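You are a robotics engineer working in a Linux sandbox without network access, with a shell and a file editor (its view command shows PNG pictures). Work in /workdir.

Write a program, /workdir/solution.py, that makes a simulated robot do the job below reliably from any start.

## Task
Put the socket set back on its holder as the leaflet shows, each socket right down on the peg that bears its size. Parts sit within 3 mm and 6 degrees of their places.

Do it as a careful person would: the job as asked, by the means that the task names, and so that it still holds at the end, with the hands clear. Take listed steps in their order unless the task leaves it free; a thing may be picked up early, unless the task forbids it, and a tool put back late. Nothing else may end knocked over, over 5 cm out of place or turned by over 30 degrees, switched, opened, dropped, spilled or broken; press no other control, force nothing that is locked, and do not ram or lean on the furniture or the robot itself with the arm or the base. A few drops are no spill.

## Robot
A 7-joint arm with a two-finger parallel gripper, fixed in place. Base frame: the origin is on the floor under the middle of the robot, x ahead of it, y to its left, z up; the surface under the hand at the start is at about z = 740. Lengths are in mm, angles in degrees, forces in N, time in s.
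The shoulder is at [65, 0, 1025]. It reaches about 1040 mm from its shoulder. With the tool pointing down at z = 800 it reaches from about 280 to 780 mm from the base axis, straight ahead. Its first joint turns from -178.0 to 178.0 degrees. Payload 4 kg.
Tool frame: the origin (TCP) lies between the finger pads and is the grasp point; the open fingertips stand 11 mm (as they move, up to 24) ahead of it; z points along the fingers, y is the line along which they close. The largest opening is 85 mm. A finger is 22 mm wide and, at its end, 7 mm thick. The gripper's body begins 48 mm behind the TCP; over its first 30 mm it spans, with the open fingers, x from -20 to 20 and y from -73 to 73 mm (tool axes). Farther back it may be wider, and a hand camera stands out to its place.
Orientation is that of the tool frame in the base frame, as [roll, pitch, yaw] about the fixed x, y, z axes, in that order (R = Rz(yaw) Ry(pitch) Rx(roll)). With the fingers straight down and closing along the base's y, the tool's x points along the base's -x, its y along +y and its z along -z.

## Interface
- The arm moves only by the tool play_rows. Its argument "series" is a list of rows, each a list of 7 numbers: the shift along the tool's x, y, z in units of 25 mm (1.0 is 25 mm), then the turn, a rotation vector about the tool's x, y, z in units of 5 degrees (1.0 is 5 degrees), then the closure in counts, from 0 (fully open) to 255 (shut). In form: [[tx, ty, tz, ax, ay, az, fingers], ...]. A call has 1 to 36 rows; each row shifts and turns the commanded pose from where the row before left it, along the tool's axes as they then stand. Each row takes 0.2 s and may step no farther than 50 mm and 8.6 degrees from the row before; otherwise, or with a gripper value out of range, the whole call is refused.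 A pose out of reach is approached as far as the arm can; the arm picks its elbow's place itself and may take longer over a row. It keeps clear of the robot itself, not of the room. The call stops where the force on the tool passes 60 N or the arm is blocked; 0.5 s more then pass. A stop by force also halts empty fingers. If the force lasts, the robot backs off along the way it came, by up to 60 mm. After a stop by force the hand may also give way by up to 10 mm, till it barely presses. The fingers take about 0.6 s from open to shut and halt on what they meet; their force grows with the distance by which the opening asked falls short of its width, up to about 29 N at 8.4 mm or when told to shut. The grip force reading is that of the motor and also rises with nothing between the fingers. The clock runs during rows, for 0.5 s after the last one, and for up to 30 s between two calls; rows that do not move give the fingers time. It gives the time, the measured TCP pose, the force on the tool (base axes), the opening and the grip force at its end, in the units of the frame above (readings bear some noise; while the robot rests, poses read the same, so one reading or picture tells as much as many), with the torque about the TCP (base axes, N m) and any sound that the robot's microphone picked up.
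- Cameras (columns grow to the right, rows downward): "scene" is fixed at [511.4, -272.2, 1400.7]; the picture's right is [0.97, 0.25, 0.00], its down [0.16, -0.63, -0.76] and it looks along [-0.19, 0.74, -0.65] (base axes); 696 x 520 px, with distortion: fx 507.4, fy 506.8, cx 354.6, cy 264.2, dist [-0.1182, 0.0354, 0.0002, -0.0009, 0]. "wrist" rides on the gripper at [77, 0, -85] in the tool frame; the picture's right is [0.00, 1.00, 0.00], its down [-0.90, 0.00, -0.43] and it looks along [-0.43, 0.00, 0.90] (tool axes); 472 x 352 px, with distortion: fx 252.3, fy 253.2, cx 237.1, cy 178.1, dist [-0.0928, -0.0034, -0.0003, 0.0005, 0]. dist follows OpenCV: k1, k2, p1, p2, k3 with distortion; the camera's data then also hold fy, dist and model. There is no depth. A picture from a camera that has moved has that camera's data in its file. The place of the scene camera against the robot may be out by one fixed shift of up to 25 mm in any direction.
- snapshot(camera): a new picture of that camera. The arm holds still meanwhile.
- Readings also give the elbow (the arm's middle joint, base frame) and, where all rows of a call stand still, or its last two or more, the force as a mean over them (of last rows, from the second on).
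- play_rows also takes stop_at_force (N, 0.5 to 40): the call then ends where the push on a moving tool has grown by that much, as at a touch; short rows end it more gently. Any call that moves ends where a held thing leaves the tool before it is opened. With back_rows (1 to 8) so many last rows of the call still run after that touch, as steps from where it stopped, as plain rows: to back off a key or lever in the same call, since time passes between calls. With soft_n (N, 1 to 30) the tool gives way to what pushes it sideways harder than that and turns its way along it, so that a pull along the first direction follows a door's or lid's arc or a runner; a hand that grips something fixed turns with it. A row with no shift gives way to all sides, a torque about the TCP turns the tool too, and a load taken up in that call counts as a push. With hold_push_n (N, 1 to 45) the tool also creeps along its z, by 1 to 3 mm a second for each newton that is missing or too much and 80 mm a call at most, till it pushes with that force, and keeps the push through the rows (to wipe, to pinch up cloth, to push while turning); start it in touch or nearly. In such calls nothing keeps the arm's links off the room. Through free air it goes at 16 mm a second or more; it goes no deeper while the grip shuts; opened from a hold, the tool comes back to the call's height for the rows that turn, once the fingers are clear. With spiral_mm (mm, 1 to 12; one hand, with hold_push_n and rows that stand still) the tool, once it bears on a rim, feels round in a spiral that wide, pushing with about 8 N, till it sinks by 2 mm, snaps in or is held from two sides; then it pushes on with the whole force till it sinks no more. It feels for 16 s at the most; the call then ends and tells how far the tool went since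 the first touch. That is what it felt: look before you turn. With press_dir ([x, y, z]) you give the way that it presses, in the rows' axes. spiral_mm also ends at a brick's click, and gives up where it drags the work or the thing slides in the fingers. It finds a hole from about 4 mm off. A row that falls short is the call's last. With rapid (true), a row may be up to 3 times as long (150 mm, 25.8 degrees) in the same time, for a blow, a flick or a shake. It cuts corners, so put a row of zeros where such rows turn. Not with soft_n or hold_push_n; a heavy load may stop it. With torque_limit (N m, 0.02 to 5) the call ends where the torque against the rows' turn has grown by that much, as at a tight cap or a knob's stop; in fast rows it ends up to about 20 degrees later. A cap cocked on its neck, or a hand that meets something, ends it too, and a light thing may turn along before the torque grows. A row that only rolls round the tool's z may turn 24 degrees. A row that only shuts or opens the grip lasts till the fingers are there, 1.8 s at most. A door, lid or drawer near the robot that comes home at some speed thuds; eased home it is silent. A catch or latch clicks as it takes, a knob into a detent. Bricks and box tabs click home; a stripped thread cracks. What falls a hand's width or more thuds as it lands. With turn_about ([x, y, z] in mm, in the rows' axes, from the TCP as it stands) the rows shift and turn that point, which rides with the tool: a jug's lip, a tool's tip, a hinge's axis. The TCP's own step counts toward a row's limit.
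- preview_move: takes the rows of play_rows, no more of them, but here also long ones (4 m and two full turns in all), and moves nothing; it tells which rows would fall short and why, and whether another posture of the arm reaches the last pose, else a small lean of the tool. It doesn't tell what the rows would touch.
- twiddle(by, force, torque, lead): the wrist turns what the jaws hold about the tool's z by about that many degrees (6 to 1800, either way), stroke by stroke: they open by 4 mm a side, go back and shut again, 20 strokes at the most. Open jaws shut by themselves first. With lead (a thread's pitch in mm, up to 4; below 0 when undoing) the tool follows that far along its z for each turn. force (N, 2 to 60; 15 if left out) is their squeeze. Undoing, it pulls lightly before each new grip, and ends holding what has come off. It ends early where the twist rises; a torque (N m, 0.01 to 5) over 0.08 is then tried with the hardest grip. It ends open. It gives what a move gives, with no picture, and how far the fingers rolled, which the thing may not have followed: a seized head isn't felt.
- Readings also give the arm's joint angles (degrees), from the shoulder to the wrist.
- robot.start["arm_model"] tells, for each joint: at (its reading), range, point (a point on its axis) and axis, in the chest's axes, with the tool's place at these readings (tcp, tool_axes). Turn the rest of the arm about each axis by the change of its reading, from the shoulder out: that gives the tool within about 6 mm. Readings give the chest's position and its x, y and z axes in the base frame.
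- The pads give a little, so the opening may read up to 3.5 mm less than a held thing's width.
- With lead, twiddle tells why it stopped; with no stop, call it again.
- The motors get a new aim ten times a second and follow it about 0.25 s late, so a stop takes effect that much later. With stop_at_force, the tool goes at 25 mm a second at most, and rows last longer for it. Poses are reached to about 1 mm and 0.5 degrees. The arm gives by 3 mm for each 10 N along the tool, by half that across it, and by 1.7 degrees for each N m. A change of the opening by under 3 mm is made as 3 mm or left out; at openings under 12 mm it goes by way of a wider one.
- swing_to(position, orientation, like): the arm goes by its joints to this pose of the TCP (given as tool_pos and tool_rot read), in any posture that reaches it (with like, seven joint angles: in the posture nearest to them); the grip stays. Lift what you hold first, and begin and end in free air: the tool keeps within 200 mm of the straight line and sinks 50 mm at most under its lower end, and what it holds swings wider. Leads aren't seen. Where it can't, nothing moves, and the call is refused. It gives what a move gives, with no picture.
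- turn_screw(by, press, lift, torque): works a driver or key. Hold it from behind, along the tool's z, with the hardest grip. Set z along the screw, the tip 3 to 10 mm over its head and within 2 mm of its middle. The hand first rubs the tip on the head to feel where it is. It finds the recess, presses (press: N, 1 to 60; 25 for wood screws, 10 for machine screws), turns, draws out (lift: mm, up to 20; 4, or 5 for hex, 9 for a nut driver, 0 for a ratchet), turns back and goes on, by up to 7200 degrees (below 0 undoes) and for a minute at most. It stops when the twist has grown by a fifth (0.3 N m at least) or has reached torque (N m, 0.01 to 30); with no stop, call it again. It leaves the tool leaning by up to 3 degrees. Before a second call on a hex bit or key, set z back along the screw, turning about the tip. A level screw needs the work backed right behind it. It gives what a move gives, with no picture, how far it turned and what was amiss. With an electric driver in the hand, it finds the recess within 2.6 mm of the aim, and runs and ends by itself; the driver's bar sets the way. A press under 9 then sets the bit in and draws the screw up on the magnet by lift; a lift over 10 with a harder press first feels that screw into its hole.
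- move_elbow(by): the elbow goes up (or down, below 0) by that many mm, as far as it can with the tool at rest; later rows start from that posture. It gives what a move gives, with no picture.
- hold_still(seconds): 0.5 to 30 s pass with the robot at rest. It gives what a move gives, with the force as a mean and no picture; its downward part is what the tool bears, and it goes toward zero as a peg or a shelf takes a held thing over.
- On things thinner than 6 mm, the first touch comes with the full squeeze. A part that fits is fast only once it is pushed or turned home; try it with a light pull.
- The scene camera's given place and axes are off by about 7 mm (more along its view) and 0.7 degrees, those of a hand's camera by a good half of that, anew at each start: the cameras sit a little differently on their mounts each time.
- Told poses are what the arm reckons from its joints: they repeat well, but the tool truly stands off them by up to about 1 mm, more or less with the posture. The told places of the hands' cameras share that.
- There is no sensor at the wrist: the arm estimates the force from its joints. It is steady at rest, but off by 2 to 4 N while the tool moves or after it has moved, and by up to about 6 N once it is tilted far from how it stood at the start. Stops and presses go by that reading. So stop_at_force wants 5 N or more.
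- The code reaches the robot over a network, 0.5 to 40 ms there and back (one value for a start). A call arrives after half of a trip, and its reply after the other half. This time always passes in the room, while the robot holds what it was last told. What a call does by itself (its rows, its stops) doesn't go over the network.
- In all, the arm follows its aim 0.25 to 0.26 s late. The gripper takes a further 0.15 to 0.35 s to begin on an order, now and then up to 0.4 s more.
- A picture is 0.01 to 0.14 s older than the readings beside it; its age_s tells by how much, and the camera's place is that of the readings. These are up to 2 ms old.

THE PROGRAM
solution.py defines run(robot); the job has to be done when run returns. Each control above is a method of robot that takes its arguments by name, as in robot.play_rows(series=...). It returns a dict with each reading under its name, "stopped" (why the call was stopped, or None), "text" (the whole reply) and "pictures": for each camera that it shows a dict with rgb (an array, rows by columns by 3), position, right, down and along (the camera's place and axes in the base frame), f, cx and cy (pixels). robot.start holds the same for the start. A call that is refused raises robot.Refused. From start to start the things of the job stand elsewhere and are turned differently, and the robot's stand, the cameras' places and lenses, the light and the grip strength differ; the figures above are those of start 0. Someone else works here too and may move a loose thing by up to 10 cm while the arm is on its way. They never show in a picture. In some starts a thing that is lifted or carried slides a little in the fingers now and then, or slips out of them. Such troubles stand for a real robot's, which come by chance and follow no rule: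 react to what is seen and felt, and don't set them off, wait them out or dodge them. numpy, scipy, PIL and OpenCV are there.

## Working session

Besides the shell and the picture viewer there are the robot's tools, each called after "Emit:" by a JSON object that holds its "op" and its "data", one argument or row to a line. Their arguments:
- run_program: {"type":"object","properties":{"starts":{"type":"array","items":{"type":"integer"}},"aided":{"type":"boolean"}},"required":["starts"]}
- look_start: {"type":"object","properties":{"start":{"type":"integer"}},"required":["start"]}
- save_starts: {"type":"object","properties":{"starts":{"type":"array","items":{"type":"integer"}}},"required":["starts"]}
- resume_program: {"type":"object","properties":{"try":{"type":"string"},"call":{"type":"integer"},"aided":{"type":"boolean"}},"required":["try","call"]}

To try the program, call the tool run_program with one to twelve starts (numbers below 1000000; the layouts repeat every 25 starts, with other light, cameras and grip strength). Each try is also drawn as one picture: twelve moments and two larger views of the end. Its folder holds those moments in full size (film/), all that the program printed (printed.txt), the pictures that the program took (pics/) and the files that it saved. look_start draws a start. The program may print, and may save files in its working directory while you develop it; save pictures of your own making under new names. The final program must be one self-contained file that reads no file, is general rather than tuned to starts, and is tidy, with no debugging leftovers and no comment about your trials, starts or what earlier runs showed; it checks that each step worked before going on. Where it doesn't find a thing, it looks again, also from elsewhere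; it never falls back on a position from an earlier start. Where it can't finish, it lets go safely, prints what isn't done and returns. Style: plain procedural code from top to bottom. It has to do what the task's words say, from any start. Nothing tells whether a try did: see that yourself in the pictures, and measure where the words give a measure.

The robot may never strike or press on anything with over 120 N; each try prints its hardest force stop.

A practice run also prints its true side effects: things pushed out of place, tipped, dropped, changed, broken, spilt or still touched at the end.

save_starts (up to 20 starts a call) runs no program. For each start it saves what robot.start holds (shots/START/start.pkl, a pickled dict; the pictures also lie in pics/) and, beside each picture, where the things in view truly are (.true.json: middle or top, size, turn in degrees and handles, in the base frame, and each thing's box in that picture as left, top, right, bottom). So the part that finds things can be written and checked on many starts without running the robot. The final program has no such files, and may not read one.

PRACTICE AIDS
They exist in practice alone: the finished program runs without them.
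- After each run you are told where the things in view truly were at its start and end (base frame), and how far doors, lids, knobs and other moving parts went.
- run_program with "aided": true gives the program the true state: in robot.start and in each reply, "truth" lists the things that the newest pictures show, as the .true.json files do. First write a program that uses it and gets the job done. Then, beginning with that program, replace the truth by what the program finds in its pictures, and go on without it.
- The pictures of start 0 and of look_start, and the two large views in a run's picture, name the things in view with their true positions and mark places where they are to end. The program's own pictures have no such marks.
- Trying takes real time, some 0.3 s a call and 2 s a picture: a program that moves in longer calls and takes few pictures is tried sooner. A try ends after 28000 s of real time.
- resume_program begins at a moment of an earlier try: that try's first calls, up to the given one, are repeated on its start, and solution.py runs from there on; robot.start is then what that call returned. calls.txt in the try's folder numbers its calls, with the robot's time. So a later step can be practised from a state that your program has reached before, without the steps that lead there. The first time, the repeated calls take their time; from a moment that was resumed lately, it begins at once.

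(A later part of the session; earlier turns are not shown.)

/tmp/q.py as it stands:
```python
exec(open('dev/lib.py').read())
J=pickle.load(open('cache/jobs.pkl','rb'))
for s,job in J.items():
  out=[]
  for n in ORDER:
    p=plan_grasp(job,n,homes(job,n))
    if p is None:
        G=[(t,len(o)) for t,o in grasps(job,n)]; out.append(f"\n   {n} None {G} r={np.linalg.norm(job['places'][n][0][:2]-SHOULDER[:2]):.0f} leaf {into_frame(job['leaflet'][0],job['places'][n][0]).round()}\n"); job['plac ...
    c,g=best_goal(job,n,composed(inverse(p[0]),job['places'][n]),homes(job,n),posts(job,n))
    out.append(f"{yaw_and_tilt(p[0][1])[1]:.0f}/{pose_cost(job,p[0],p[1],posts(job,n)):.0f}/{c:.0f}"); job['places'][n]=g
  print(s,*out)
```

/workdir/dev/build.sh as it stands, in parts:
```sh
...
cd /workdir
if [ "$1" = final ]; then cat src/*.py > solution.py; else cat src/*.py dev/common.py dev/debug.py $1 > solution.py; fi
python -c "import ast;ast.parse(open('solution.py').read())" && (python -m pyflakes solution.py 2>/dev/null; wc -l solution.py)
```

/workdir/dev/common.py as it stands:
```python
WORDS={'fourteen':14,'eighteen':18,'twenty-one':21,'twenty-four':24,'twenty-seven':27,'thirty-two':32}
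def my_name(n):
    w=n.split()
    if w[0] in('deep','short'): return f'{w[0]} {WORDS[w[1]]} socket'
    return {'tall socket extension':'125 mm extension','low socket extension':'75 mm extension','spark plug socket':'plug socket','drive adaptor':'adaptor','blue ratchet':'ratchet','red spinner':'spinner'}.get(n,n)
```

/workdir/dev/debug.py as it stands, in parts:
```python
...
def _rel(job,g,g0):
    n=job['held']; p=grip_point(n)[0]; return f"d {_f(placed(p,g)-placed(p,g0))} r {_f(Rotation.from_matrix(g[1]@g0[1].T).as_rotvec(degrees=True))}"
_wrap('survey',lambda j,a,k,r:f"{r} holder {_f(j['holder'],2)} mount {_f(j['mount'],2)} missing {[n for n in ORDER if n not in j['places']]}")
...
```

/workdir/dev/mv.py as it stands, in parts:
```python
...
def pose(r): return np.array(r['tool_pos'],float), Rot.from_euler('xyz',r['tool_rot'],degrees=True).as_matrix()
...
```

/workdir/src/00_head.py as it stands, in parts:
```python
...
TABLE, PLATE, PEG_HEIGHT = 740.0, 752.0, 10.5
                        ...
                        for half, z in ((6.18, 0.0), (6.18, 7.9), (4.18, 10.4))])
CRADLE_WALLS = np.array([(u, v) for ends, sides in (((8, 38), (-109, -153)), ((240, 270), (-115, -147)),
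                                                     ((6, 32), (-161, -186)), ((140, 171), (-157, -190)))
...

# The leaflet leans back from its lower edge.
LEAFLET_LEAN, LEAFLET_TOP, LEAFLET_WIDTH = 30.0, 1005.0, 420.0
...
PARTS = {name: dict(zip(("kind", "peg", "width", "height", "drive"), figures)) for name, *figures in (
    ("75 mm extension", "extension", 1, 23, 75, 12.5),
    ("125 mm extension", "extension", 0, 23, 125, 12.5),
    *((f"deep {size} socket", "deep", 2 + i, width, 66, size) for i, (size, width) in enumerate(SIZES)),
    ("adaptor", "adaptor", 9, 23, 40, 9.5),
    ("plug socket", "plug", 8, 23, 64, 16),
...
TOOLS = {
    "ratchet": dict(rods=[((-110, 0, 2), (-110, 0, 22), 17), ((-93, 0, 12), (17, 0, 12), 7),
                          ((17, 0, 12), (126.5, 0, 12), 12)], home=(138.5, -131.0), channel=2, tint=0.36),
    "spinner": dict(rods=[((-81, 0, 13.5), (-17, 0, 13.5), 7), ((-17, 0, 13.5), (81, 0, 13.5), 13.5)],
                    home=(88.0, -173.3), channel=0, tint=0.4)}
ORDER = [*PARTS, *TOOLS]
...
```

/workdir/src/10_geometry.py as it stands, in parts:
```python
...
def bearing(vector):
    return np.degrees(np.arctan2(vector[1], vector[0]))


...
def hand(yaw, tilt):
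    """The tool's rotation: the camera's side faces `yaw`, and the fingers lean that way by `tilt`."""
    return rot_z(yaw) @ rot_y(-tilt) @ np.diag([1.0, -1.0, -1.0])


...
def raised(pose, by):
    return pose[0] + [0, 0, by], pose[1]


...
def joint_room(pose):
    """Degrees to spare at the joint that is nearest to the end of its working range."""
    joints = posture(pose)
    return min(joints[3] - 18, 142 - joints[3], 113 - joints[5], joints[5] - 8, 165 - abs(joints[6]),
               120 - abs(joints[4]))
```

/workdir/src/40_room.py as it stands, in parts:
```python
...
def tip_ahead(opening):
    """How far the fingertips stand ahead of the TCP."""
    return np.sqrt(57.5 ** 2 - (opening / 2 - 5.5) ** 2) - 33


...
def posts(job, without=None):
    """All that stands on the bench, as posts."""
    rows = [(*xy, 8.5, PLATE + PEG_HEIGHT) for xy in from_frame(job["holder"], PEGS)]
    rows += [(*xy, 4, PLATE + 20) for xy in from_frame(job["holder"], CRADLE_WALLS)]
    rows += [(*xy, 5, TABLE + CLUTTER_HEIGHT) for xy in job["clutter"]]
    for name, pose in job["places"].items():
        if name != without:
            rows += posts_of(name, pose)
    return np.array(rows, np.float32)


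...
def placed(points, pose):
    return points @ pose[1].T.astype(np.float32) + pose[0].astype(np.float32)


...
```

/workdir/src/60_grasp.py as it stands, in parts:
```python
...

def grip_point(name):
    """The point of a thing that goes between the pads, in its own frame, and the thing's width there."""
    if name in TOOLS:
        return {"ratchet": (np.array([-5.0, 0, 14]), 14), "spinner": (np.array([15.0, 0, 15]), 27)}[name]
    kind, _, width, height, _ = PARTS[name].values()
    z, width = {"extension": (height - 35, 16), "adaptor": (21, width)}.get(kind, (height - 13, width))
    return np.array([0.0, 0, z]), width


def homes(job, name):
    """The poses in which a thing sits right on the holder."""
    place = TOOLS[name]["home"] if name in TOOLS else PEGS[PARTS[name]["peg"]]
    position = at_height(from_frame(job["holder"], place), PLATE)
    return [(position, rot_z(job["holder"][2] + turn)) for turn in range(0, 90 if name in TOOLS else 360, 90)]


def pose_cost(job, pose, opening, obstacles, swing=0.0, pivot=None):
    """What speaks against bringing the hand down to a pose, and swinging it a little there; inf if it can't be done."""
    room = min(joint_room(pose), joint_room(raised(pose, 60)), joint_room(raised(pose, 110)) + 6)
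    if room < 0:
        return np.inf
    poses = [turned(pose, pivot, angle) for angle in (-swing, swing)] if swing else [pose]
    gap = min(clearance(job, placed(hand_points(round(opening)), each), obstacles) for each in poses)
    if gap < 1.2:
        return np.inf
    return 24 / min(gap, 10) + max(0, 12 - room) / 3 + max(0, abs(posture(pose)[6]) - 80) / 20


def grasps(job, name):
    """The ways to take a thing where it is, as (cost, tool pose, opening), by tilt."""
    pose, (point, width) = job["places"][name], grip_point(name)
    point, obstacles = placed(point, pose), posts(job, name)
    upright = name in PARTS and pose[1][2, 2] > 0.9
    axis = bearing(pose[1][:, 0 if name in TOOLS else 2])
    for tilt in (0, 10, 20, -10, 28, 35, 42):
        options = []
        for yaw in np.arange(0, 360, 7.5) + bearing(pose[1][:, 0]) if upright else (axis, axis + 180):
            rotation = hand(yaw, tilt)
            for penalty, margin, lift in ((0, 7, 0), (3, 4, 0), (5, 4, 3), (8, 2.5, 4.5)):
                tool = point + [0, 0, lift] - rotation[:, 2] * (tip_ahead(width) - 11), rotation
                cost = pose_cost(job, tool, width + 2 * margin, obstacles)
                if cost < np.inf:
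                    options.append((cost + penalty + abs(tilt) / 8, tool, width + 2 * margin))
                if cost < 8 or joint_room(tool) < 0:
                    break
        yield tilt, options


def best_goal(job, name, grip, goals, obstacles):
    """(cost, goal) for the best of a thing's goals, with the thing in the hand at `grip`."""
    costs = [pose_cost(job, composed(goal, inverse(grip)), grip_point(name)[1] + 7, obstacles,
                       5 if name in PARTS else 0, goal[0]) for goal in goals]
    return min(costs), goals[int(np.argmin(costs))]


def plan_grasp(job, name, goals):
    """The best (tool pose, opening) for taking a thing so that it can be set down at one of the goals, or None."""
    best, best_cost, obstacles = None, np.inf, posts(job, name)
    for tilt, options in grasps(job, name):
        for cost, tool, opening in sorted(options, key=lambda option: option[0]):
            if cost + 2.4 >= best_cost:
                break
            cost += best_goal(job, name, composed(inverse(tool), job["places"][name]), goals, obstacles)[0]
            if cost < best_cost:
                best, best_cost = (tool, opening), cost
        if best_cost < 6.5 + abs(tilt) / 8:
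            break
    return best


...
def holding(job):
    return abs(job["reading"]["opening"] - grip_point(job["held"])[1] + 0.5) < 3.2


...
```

View /tmp/v.png

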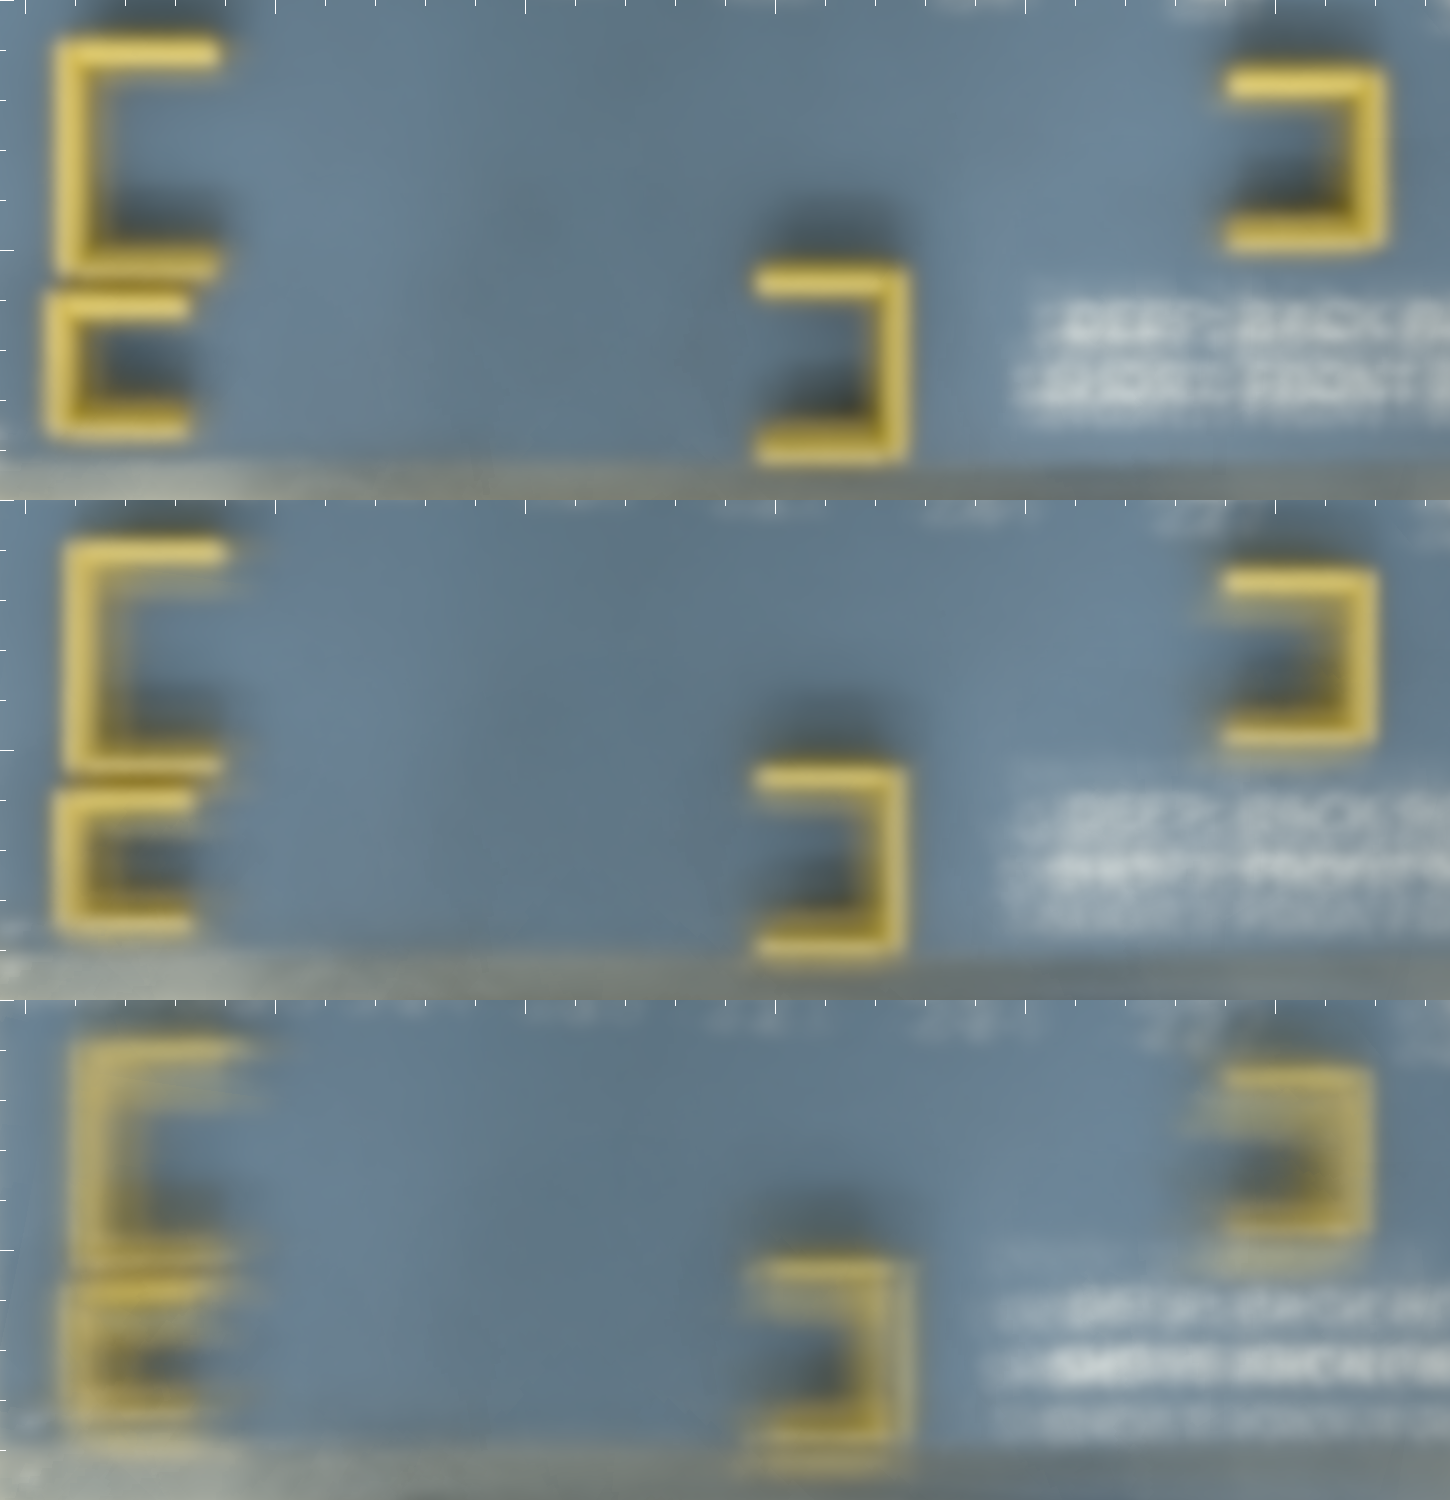

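```bash
cd /workdir && python - <<'EOF'
s=open('src/00_head.py').read()
a=s.index('CRADLE_WALLS'); b=s.index('# The leaflet leans')
s=s[:a]+'''CRADLE_HEIGHT = 14.0
CRADLE_WALLS = np.array([(u, v) for ends, sides in (((9, 37), (-110, -152.5)), ((242, 269.5), (-115.5, -147)),
                                                     ((7, 31), (-160.5, -185)), ((148, 174), (-156, -190)))
                         for u in np.linspace(*ends, 8) for v in sides])

'''+s[b:]
s=s.replace("home=(138.5, -131.0)","home=(139.2, -131.3)").replace("home=(88.0, -173.3)","home=(90.5, -173.0)")
s=s.replace("[((-81, 0, 13.5), (-17, 0, 13.5), 7), ((-17, 0, 13.5), (81, 0, 13.5), 13.5)]","[((-80, 0, 13), (-17, 0, 13), 7), ((-17, 0, 13), (80, 0, 13), 13)]")
open('src/00_head.py','w').write(s)
s=open('src/40_room.py').read()
s=s.replace("(*xy, 4, PLATE + 20)","(*xy, 3, PLATE + CRADLE_HEIGHT)")
open('src/40_room.py','w').write(s)
s=open('src/10_geometry.py').read()
s=s.replace("joints[3] - 18,","joints[3] - 14,")
open('src/10_geometry.py','w').write(s)

s=open('src/60_grasp.py').read()
a=s.index('def grip_point'); b=s.index('def homes')
s=s[:a]+'''def grip_points(name):
    """The points of a thing that may go between the pads, best first, in its own frame; and its width there."""
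    if name == "ratchet":
        return [np.array([x, 0, 14.0]) for x in (-12, -24, -36, 0)], 14
    if name == "spinner":
        return [np.array([x, 0, 15.0]) for x in (5, 20)], 26
    kind, _, width, height, _ = PARTS[name].values()
    z, width = {"extension": (height - 35, 16), "adaptor": (21, width)}.get(kind, (height - 13, width))
    return [np.array([0.0, 0, z])], width


'''+s[b:]
s=s.replace("grip_point(name)[1]","grip_points(name)[1]").replace('grip_point(job["held"])[1]','grip_points(job["held"])[1]')
s=s.replace("room = min(joint_room(pose), joint_room(raised(pose, 60)), joint_room(raised(pose, 110)) + 6)","room = min(joint_room(pose), joint_room(raised(pose, 50)))")
a=s.index('def grasps'); b=s.index('def best_goal')
s=s[:a]+'''def grasps(job, name, tilt):
    """The ways to take a thing where it is with the hand at a tilt, as (cost, tool pose, opening)."""
    pose, obstacles, (points, width) = job["places"][name], posts(job, name), grip_points(name)
    if name in PARTS and pose[1][2, 2] > 0.9:
        yaws = bearing(pose[1][:, 0]) + np.arange(0, 360, 7.5)
    else:
        yaws = bearing(pose[1][:, 0 if name in TOOLS else 2]) + np.array([0, 180])
    options = []
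    for (rank, point), yaw in itertools.product(enumerate(points), yaws):
        rotation = hand(yaw, tilt)
        for penalty, margin, lift in ((0, 7, 0), (3, 4, 0), (5, 4, 3), (8, 2.5, 4.5)):
            tool = placed(point, pose) + [0, 0, lift] - rotation[:, 2] * (tip_ahead(width) - 11), rotation
            cost = pose_cost(job, tool, width + 2 * margin, obstacles)
            if cost < np.inf:
                options.append((cost + penalty + 1.5 * rank + abs(tilt) / 8, tool, width + 2 * margin))
            if cost < 8 or joint_room(tool) < 0:
                break
    return sorted(options, key=lambda option: option[0])


'''+s[b:]
s=s.replace('''    for tilt, options in grasps(job, name):
        for cost, tool, opening in sorted(options, key=lambda option: option[0]):''','''    for tilt in (0, 5, 10, -10, 15, 20, -20, 28, 35, 42):
        for cost, tool, opening in grasps(job, name, tilt):''')
open('src/60_grasp.py','w').write(s)
s=open('src/70_place.py').read()
s=s.replace("grip_point(name)[1]","grip_points(name)[1]").replace("else 20","else CRADLE_HEIGHT")
open('src/70_place.py','w').write(s)
s=open('dev/debug.py').read()
s=s.replace("grip_point(n)[0]","grip_points(n)[0][0]")
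open('dev/debug.py','w').write(s)
s=open('/tmp/q.py').read()
s=s.replace("G=[(t,len(o)) for t,o in grasps(job,n)]","G=[(t,len(grasps(job,n,t))) for t in (0,10,20,35)]")
s=s.replace("out.append(f\"{yaw_and","out.append('' if c+pose_cost(job,p[0],p[1],posts(job,n))<11 else f\"{n[:8]}:{yaw_and")
open('/tmp/q.py','w').write(s)
EOF
python /tmp/q.py | tr -s ' '; dev/build.sh
```

```text
1 
 ratchet None [(0, 2), (10, 0), (20, 0), (35, 0)] r=398 leaf [ 30. -342.]
 spinner:0/4/7
3 ratchet:0/16/3 spinner:-10/8/4
4 
 adaptor None [(0, 1), (10, 0), (20, 0), (35, 0)] r=715 leaf [-159. -64.]
 ratchet:0/7/8 
6 
7 short 24:42/3/14 ratchet:0/7/8 
8 spinner:0/4/7
9 ratchet:0/7/8 spinner:0/4/7
10 ratchet:0/7/8 
14 adaptor:0/10/6 ratchet:0/7/8 spinner:0/8/7
16 ratchet:0/9/3 spinner:0/8/7
17 ratchet:0/7/8 
18 
 short 24 socket None [(0, 22), (10, 0), (20, 0), (35, 0)] r=716 leaf [-214. -71.]
 ratchet:0/9/3 spinner:0/6/5
1294 solution.py
```

Emit:
{"op": "run_program", "data": {
  "starts": [1,3,5],
  "aided": true
}}

```text
start 1: the program ran to its end; ended at 694 s after 491 calls; force stops 0; side effects: none; picture: runs/013_start1/film.png
truly, at the start (base frame, mm): deep fourteen socket middle [523.0, 298.0, 773.0], turned 144.0 degrees; short fourteen socket middle [603.0, 340.0, 759.0], turned -113.0 degrees; deep eighteen socket middle [96.0, 591.0, 773.0], turned -126.0 degrees; short eighteen socket middle [501.0, 351.0, 759.0], turned 87.0 degrees; deep twenty-one socket middle [535.0, 389.0, 773.0], turned 137.0 degrees; short twenty-one socket middle [456.0, 286.0, 759.0], turned -176.0 degrees; deep twenty-four socket middle [113.0, 666.0, 773.0], turned 153.0 degrees; short twenty-four socket middle [217.0, 722.0, 759.0], turned -18.0 degrees; deep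 twenty-seven socket middle [283.0, 685.0, 773.0], turned -82.0 degrees; short twenty-seven socket middle [378.0, 143.0, 759.0], turned 40.0 degrees; deep thirty-two socket middle [308.0, 195.0, 773.0], turned -65.0 degrees; short thirty-two socket middle [-24.0, 644.0, 759.0], turned 18.0 degrees; tall socket extension middle [180.0, 589.0, 803.0], turned -81.0 degrees; low socket extension middle [483.0, 121.0, 778.0], turned 151.0 degrees; spark plug socket middle [173.0, 786.0, 772.0], turned -16.0 degrees; drive adaptor middle [68.0, 485.0, 760.0], turned -71.0 degrees
truly, at the end (base frame, mm): deep fourteen socket middle [327.0, 579.0, 786.0], turned -44.0 degrees; short fourteen socket middle [280.0, 532.0, 771.0], turned -46.0 degrees; deep eighteen socket middle [353.0, 553.0, 785.0], turned -44.0 degrees; short eighteen socket middle [306.0, 506.0, 771.0], turned -135.0 degrees; deep twenty-one socket middle [381.0, 526.0, 786.0], turned -135.0 degrees; short twenty-one socket middle [661.0, 247.0, 755.0], turned -18.0 degrees; deep twenty-four socket middle [413.0, 493.0, 785.0], turned -135.0 degrees; short twenty-four socket middle [248.0, 713.0, 757.0], turned -83.0 degrees; deep twenty-seven socket middle [447.0, 459.0, 785.0], turned -45.0 degrees; short twenty-seven socket middle [400.0, 412.0, 771.0], turned 45.0 degrees; deep thirty-two socket middle [486.0, 421.0, 786.0], turned -45.0 degrees; short thirty-two socket middle [438.0, 374.0, 771.0], turned 45.0 degrees; tall socket extension middle [276.0, 629.0, 815.0], turned -46.0 degrees; low socket extension middle [302.0, 604.0, 790.0], turned -135.0 degrees; spark plug socket middle [229.0, 584.0, 784.0], turned 43.0 degrees; drive adaptor middle [255.0, 557.0, 772.0], turned 134.0 degrees
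Not done: ['short 21 socket', 'short 24 socket', 'ratchet']

start 3: the program ran to its end; ended at 678 s after 468 calls; force stops 0; side effects: none; picture: runs/013_start3/film.png
truly, at the start (base frame, mm): deep fourteen socket middle [641.0, -240.0, 773.0], turned 9.0 degrees; short fourteen socket middle [541.0, -243.0, 759.0], turned 37.0 degrees; deep eighteen socket middle [473.0, 268.0, 773.0], turned 71.0 degrees; short eighteen socket middle [541.0, -170.0, 759.0], turned 47.0 degrees; deep twenty-one socket middle [609.0, -171.0, 773.0], turned 159.0 degrees; short twenty-one socket middle [442.0, -153.0, 759.0], turned -110.0 degrees; deep twenty-four socket middle [385.0, 388.0, 773.0], turned -51.0 degrees; short twenty-four socket middle [651.0, 227.0, 759.0], turned -32.0 degrees; deep twenty-seven socket middle [581.0, 281.0, 773.0], turned -87.0 degrees; short twenty-seven socket middle [455.0, -236.0, 759.0], turned 147.0 degrees; deep thirty-two socket middle [329.0, -296.0, 773.0], turned 0.0 degrees; short thirty-two socket middle [312.0, 436.0, 759.0], turned 129.0 degrees; tall socket extension middle [319.0, 160.0, 803.0], turned -98.0 degrees; low socket extension middle [340.0, -136.0, 778.0], turned 31.0 degrees; spark plug socket middle [545.0, 364.0, 772.0], turned 102.0 degrees; drive adaptor middle [663.0, 123.0, 760.0], turned 7.0 degrees
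truly, at the end (base frame, mm): deep fourteen socket middle [591.0, 128.0, 785.0], turned 90.0 degrees; short fourteen socket middle [524.0, 128.0, 771.0], turned 89.0 degrees; deep eighteen socket middle [591.0, 91.0, 786.0], turned -90.0 degrees; short eighteen socket middle [524.0, 91.0, 771.0], turned 179.0 degrees; deep twenty-one socket middle [591.0, 50.0, 786.0], turned 92.0 degrees; short twenty-one socket middle [524.0, 51.0, 771.0], turned -91.0 degrees; deep twenty-four socket middle [590.0, 6.0, 785.0], turned -89.0 degrees; short twenty-four socket middle [524.0, 6.0, 772.0], turned -180.0 degrees; deep twenty-seven socket middle [590.0, -43.0, 785.0], turned 90.0 degrees; short twenty-seven socket middle [524.0, -42.0, 771.0], turned 179.0 degrees; deep thirty-two socket middle [590.0, -96.0, 785.0], turned -89.0 degrees; short thirty-two socket middle [524.0, -96.0, 772.0], turned 180.0 degrees; tall socket extension middle [590.0, 200.0, 815.0], turned 0.0 degrees; low socket extension middle [590.0, 163.0, 790.0], turned 0.0 degrees; spark plug socket middle [526.0, 202.0, 785.0], turned 91.0 degrees; drive adaptor middle [524.0, 163.0, 772.0], turned 89.0 degrees
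Not done: []

start 5: the program ran to its end; ended at 671 s after 450 calls; force stops 0; side effects: none; picture: runs/013_start5/film.png
truly, at the start (base frame, mm): deep fourteen socket middle [559.0, 330.0, 773.0], turned 97.0 degrees; short fourteen socket middle [665.0, 368.0, 759.0], turned 99.0 degrees; deep eighteen socket middle [83.0, 406.0, 773.0], turned -77.0 degrees; short eighteen socket middle [498.0, 272.0, 759.0], turned -22.0 degrees; deep twenty-one socket middle [567.0, 403.0, 773.0], turned -102.0 degrees; short twenty-one socket middle [369.0, 227.0, 759.0], turned 128.0 degrees; deep twenty-four socket middle [-19.0, 687.0, 773.0], turned 102.0 degrees; short twenty-four socket middle [257.0, 700.0, 759.0], turned -128.0 degrees; deep twenty-seven socket middle [145.0, 613.0, 773.0], turned 36.0 degrees; short twenty-seven socket middle [459.0, 84.0, 759.0], turned -16.0 degrees; deep thirty-two socket middle [340.0, 162.0, 773.0], turned 99.0 degrees; short thirty-two socket middle [47.0, 545.0, 759.0], turned 119.0 degrees; tall socket extension middle [122.0, 534.0, 803.0], turned -79.0 degrees; low socket extension middle [414.0, 179.0, 778.0], turned 112.0 degrees; spark plug socket middle [97.0, 681.0, 772.0], turned -28.0 degrees; drive adaptor middle [354.0, 642.0, 760.0], turned -153.0 degrees
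truly, at the end (base frame, mm): deep fourteen socket middle [327.0, 579.0, 785.0], turned 136.0 degrees; short fourteen socket middle [280.0, 532.0, 771.0], turned -136.0 degrees; deep eighteen socket middle [353.0, 553.0, 785.0], turned -45.0 degrees; short eighteen socket middle [306.0, 506.0, 771.0], turned 45.0 degrees; deep twenty-one socket middle [381.0, 525.0, 785.0], turned -45.0 degrees; short twenty-one socket middle [335.0, 477.0, 771.0], turned 45.0 degrees; deep twenty-four socket middle [413.0, 492.0, 785.0], turned -41.0 degrees; short twenty-four socket middle [366.0, 446.0, 771.0], turned -135.0 degrees; deep twenty-seven socket middle [447.0, 458.0, 785.0], turned -45.0 degrees; short twenty-seven socket middle [401.0, 412.0, 771.0], turned 46.0 degrees; deep thirty-two socket middle [485.0, 420.0, 785.0], turned 138.0 degrees; short thirty-two socket middle [438.0, 374.0, 771.0], turned 135.0 degrees; tall socket extension middle [276.0, 629.0, 815.0], turned -46.0 degrees; low socket extension middle [302.0, 603.0, 790.0], turned 133.0 degrees; spark plug socket middle [229.0, 584.0, 784.0], turned 48.0 degrees; drive adaptor middle [256.0, 557.0, 772.0], turned 136.0 degrees
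Not done: []
```

```bash
cd /workdir && ls && wc -l src/*.py dev/*.py && cat dev/build.sh && cat src/00_head.py src/10_geometry.py src/20_pictures.py
```

```text
cache
dev
pics
runs
shots
solution.py
src
start0
   62 src/00_head.py
   91 src/10_geometry.py
   87 src/20_pictures.py
  103 src/30_holder.py
  100 src/35_shapes.py
  191 src/36_find.py
  101 src/40_room.py
  162 src/50_motion.py
  163 src/55_look.py
  125 src/60_grasp.py
   29 src/70_place.py
   26 src/90_run.py
   46 dev/collect.py
    5 dev/common.py
   49 dev/debug.py
   51 dev/fit_holder.py
   36 dev/foc.py
   23 dev/geo.py
   23 dev/lib.py
   74 dev/mv.py
   17 dev/t_holder.py
 1564 total
#!/bin/bash
cd /workdir
if [ "$1" = final ]; then cat src/*.py > solution.py; else cat src/*.py dev/common.py dev/debug.py $1 > solution.py; fi
python -c "import ast;ast.parse(open('solution.py').read())" && (python -m pyflakes solution.py 2>/dev/null; wc -l solution.py)
"""Puts the socket set back on its holder, in the order of the leaflet.

Lengths are in mm and angles in degrees. A pose is (position, rotation matrix) of the tool in the base frame.
The dict `job` carries the robot, its last reading and all that has been found so far.
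"""
import functools
import itertools

import cv2
import numpy as np
from scipy.optimize import least_squares, linear_sum_assignment
from scipy.spatial.transform import Rotation

# The arm and the hand.
SHOULDER = np.array([60.0, 0.0, 1025.0])
UPPER_ARM, FOREARM, WRIST_TO_TCP = 421.0, 314.4, 309.5
CAMERA_AT = np.array([77.0, 0.0, -85.0])
CAMERA_LEAN = 25.5
OPEN, SHUT = 85.0, 0.0

# The holder. Its frame begins at the back left peg; u runs along the rows and v towards the leaflet.
TABLE, PLATE, PEG_HEIGHT = 740.0, 752.0, 10.5
PLATE_U, PLATE_V = (-23.0, 327.0), (-195.5, 35.0)
PEG_U = (0.0, 37.3, 72.45, 109.45, 149.5, 194.3, 243.0, 296.9)
BACK_ROW, FRONT_ROW = 0.0, -66.4
PEGS = np.array([(u, v) for v in (BACK_ROW, FRONT_ROW) for u in PEG_U])
PEG_CORNERS = np.array([(a * half, b * half, z) for a in (-1, 1) for b in (-1, 1)
                        for half, z in ((6.18, 0.0), (6.18, 7.9), (4.18, 10.4))])
CRADLE_HEIGHT = 14.0
CRADLE_WALLS = np.array([(u, v) for ends, sides in (((9, 37), (-110, -152.5)), ((242, 269.5), (-115.5, -147)),
                                                     ((7, 31), (-160.5, -185)), ((148, 174), (-156, -190)))
                         for u in np.linspace(*ends, 8) for v in sides])

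# The leaflet leans back from its lower edge.
LEAFLET_LEAN, LEAFLET_TOP, LEAFLET_WIDTH = 30.0, 1005.0, 420.0

# The stretch of bench that is searched, in the holder's frame, and the height allowed for other things on it.
BENCH_LOW, BENCH_HIGH = np.array([-340.0, -380.0]), np.array([600.0, 240.0])
CLUTTER_HEIGHT = 60.0

# The upright parts, in the leaflet's order: kind, peg, diameter, height and the width of the hexagon or square on top.
SIZES = ((14, 22), (18, 26), (21, 30), (24, 34), (27, 38), (32, 44))
PARTS = {name: dict(zip(("kind", "peg", "width", "height", "drive"), figures)) for name, *figures in (
    ("75 mm extension", "extension", 1, 23, 75, 12.5),
    ("125 mm extension", "extension", 0, 23, 125, 12.5),
    *((f"deep {size} socket", "deep", 2 + i, width, 66, size) for i, (size, width) in enumerate(SIZES)),
    ("adaptor", "adaptor", 9, 23, 40, 9.5),
    ("plug socket", "plug", 8, 23, 64, 16),
    *((f"short {size} socket", "short", 10 + i, width, 38, size) for i, (size, width) in enumerate(SIZES)))}

# The two tools lie along their x, handle last: their rods (end, other end, radius), their place on the holder,
# and the colour channel in which the handle stands out, by how much.
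TOOLS = {
    "ratchet": dict(rods=[((-110, 0, 2), (-110, 0, 22), 17), ((-93, 0, 12), (17, 0, 12), 7),
                          ((17, 0, 12), (126.5, 0, 12), 12)], home=(139.2, -131.3), channel=2, tint=0.36),
    "spinner": dict(rods=[((-80, 0, 13), (-17, 0, 13), 7), ((-17, 0, 13), (80, 0, 13), 13)],
                    home=(90.5, -173.0), channel=0, tint=0.4)}
ORDER = [*PARTS, *TOOLS]

# The ways in which a fit may change a pose, and the least match of edges at which a thing counts as found.
SHIFT_X, SHIFT_Y, SHIFT_Z, TURN_X, TURN_Y, TURN_Z, SPIN = np.eye(7)
FOUND = 0.42


# ---------------------------------------------------------------- geometry

def wrap(angle, period=360.0):
    return (angle + period / 2) % period - period / 2


def heading(angle):
    """The level unit vector (or vectors) at this angle."""
    return np.stack([np.cos(np.radians(angle)), np.sin(np.radians(angle))], -1)


def bearing(vector):
    return np.degrees(np.arctan2(vector[1], vector[0]))


def rot_z(angle):
    c, s = heading(angle)
    return np.array([[c, -s, 0], [s, c, 0], [0, 0, 1]])


def rot_y(angle):
    c, s = heading(angle)
    return np.array([[c, 0, s], [0, 1, 0], [-s, 0, c]])


def at_height(xy, z):
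    xy = np.asarray(xy, float)
    return np.concatenate([xy, np.broadcast_to(np.asarray(z, float)[..., None], xy.shape[:-1] + (1,))], -1)


def from_frame(frame, points):
    """Base x, y of points given in a level frame (x, y, yaw)."""
    return np.asarray(points, float) @ rot_z(frame[2])[:2, :2].T + frame[:2]


def into_frame(frame, points):
    return (np.asarray(points, float)[..., :2] - frame[:2]) @ rot_z(frame[2])[:2, :2]


def hand(yaw, tilt):
    """The tool's rotation: the camera's side faces `yaw`, and the fingers lean that way by `tilt`."""
    return rot_z(yaw) @ rot_y(-tilt) @ np.diag([1.0, -1.0, -1.0])


def yaw_and_tilt(rotation):
    yaw = bearing([-rotation[1, 1], rotation[0, 1]])
    along = rot_z(-yaw) @ rotation[:, 2]
    return yaw, bearing([-along[2], along[0]])


def raised(pose, by):
    return pose[0] + [0, 0, by], pose[1]


def composed(outer, inner):
    return outer[0] + outer[1] @ inner[0], outer[1] @ inner[1]


def inverse(pose):
    return -pose[1].T @ pose[0], pose[1].T


def turned(pose, pivot, angle):
    """The pose, turned about the vertical through a point."""
    return pivot + rot_z(angle) @ (pose[0] - pivot), rot_z(angle) @ pose[1]


def outwards(point):
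    """The bearing of a point from the robot."""
    return bearing(point[:2] - SHOULDER[:2])


def posture(pose):
    """The joint angles that reach a pose with the elbow up."""
    wrist = pose[0] - WRIST_TO_TCP * pose[1][:, 2] - SHOULDER
    bend = np.arccos(np.clip((wrist @ wrist - UPPER_ARM ** 2 - FOREARM ** 2) / (2 * UPPER_ARM * FOREARM), -1, 1))
    turn = bearing(wrist)
    lean = bearing([wrist[2], np.hypot(*wrist[:2])]) - bearing([UPPER_ARM + FOREARM * np.cos(bend),
                                                                FOREARM * np.sin(bend)])
    rest = (rot_z(turn) @ rot_y(lean + np.degrees(bend))).T @ pose[1] @ rot_z(180)
    return np.array([turn, lean, 0, np.degrees(bend), -bearing(rest[:2, 2]),
                     np.degrees(np.arccos(np.clip(rest[2, 2], -1, 1))), -bearing([-rest[2, 0], rest[2, 1]])])


def joint_room(pose):
    """Degrees to spare at the joint that is nearest to the end of its working range."""
    joints = posture(pose)
    return min(joints[3] - 14, 142 - joints[3], 113 - joints[5], joints[5] - 8, 165 - abs(joints[6]),
               120 - abs(joints[4]))


# ---------------------------------------------------------------- pictures

def prepared(picture):
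    """A picture with its camera's axes as a matrix and its pixels as floats."""
    return dict(picture, position=np.asarray(picture["position"], float), pixels=picture["rgb"].astype(np.float32),
                axes=np.array([picture["right"], picture["down"], picture["along"]], float))


def corrected(view, mount):
    """The view of a camera that is off its told place by `mount`: a shift and a turn in its own axes."""
    return dict(view, position=view["position"] + mount[:3] @ view["axes"],
                axes=Rotation.from_rotvec(mount[3:], degrees=True).as_matrix() @ view["axes"])


def project(view, points):
    """Pixel places of base points; points far outside the field of view land far outside the picture."""
    local = (np.asarray(points) - view["position"]) @ view["axes"].T
    depth = np.maximum(local[..., 2], 1e-3)
    x, y = np.clip(local[..., 0] / depth, -9, 9), np.clip(local[..., 1] / depth, -9, 9)
    k1, k2, p1, p2, k3 = view["dist"]
    r2 = np.minimum(x * x + y * y, 2.2)
    gain = 1 + r2 * (k1 + r2 * (k2 + r2 * k3))
    return np.stack([view["f"] * (x * gain + 2 * p1 * x * y + p2 * (r2 + 2 * x * x)) + view["cx"],
                     view["fy"] * (y * gain + 2 * p2 * x * y + p1 * (r2 + 2 * y * y)) + view["cy"]], -1)


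def sight_lines(view, pixels):
    lens = np.array([[view["f"], 0, view["cx"]], [0, view["fy"], view["cy"]], [0, 0, 1]])
    flat = cv2.undistortPointsIter(np.asarray(pixels, float).reshape(-1, 1, 2), lens, np.asarray(view["dist"], float),
                                   None, None, (cv2.TERM_CRITERIA_COUNT, 30, 0)).reshape(-1, 2)
    lines = at_height(flat, 1.0) @ view["axes"]
    return lines / np.linalg.norm(lines, axis=1, keepdims=True)


def on_level(view, pixels, z):
    """Base x, y where the sight lines through pixels meet the level z."""
    lines = sight_lines(view, pixels)
    return view["position"][:2] + lines[:, :2] * ((z - view["position"][2]) / np.minimum(lines[:, 2:], -1e-3))


def pick(image, pixels, outside=np.nan):
    """The values of an image at pixel places."""
    flat = pixels.astype(np.float32).reshape(-1, 2)
    rows = np.resize(flat, (-(-len(flat) // 1024), 1024, 2))
    values = cv2.remap(image, rows, None, cv2.INTER_LINEAR, borderValue=(outside,) * 4)
    return values.reshape((-1,) + image.shape[2:])[:len(flat)].reshape(pixels.shape[:-1] + image.shape[2:])


def sample(view, image, points, outside=np.nan):
    """The values of an image that belongs to the view, at base points."""
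    return pick(image, project(view, points), outside)


def edge_map(tones, reach, floor):
    """The edges of a colour image, each pixel as a vector at twice its edge's angle and about 1 long where sharp."""
    across, down = (np.nan_to_num(cv2.Sobel(tones, -1, *order, scale=1 / 8)) for order in ((1, 0), (0, 1)))
    xx, yy, xy = (cv2.transform(product, np.full((1, 3), 1 / 3))
                  for product in (across * across, down * down, across * down))
    return np.dstack([xx - yy, 2 * xy]) / (cv2.GaussianBlur(xx + yy, (0, 0), reach) + floor ** 2)[..., None]


def with_edges(view, opening):
    """Adds tones (on a log scale) and edges to a view of the hand's camera; both are NaN where the fingers are."""
    camera = dict(view, position=CAMERA_AT, axes=np.array([[0, 1, 0], [-1, 0, 0], [0, 0, 1]]) @ rot_y(CAMERA_LEAN))
    points = hand_points(round(opening))
    fingers = np.zeros(view["pixels"].shape[:2], np.uint8)
    for point in points[(points[:, 2] > -60) & (points[:, 0] < 30)]:
        cv2.circle(fingers, tuple(project(camera, point).astype(int).tolist()), 7 if point[2] > -25 else 16, 1, -1)
    tones = np.log(cv2.GaussianBlur(view["pixels"], (0, 0), 0.5) + 15)
    edges = edge_map(tones, 1.8, 0.03)
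    tones[fingers > 0] = edges[fingers > 0] = np.nan
    return dict(view, tones=tones, edges=edges)


def warmth(view, blur=0.6):
    """Red against blue, from -1 to 1: high on yellow and red things, low on blue ones."""
    smooth = cv2.GaussianBlur(view["pixels"], (0, 0), blur)
    return (smooth[..., 0] - smooth[..., 2]) / (smooth[..., 0] + smooth[..., 2] + 10)


def blobs(image, level, zoom=3):
    """Middles and areas, in pixels, of the patches where an image passes a level."""
    mask = cv2.resize(image, None, fx=zoom, fy=zoom, interpolation=cv2.INTER_LINEAR) > level
    _, _, stats, middles = cv2.connectedComponentsWithStats(mask.astype(np.uint8))
    return (middles[1:] + 0.5) / zoom - 0.5, stats[1:, cv2.CC_STAT_AREA] / zoom ** 2
```

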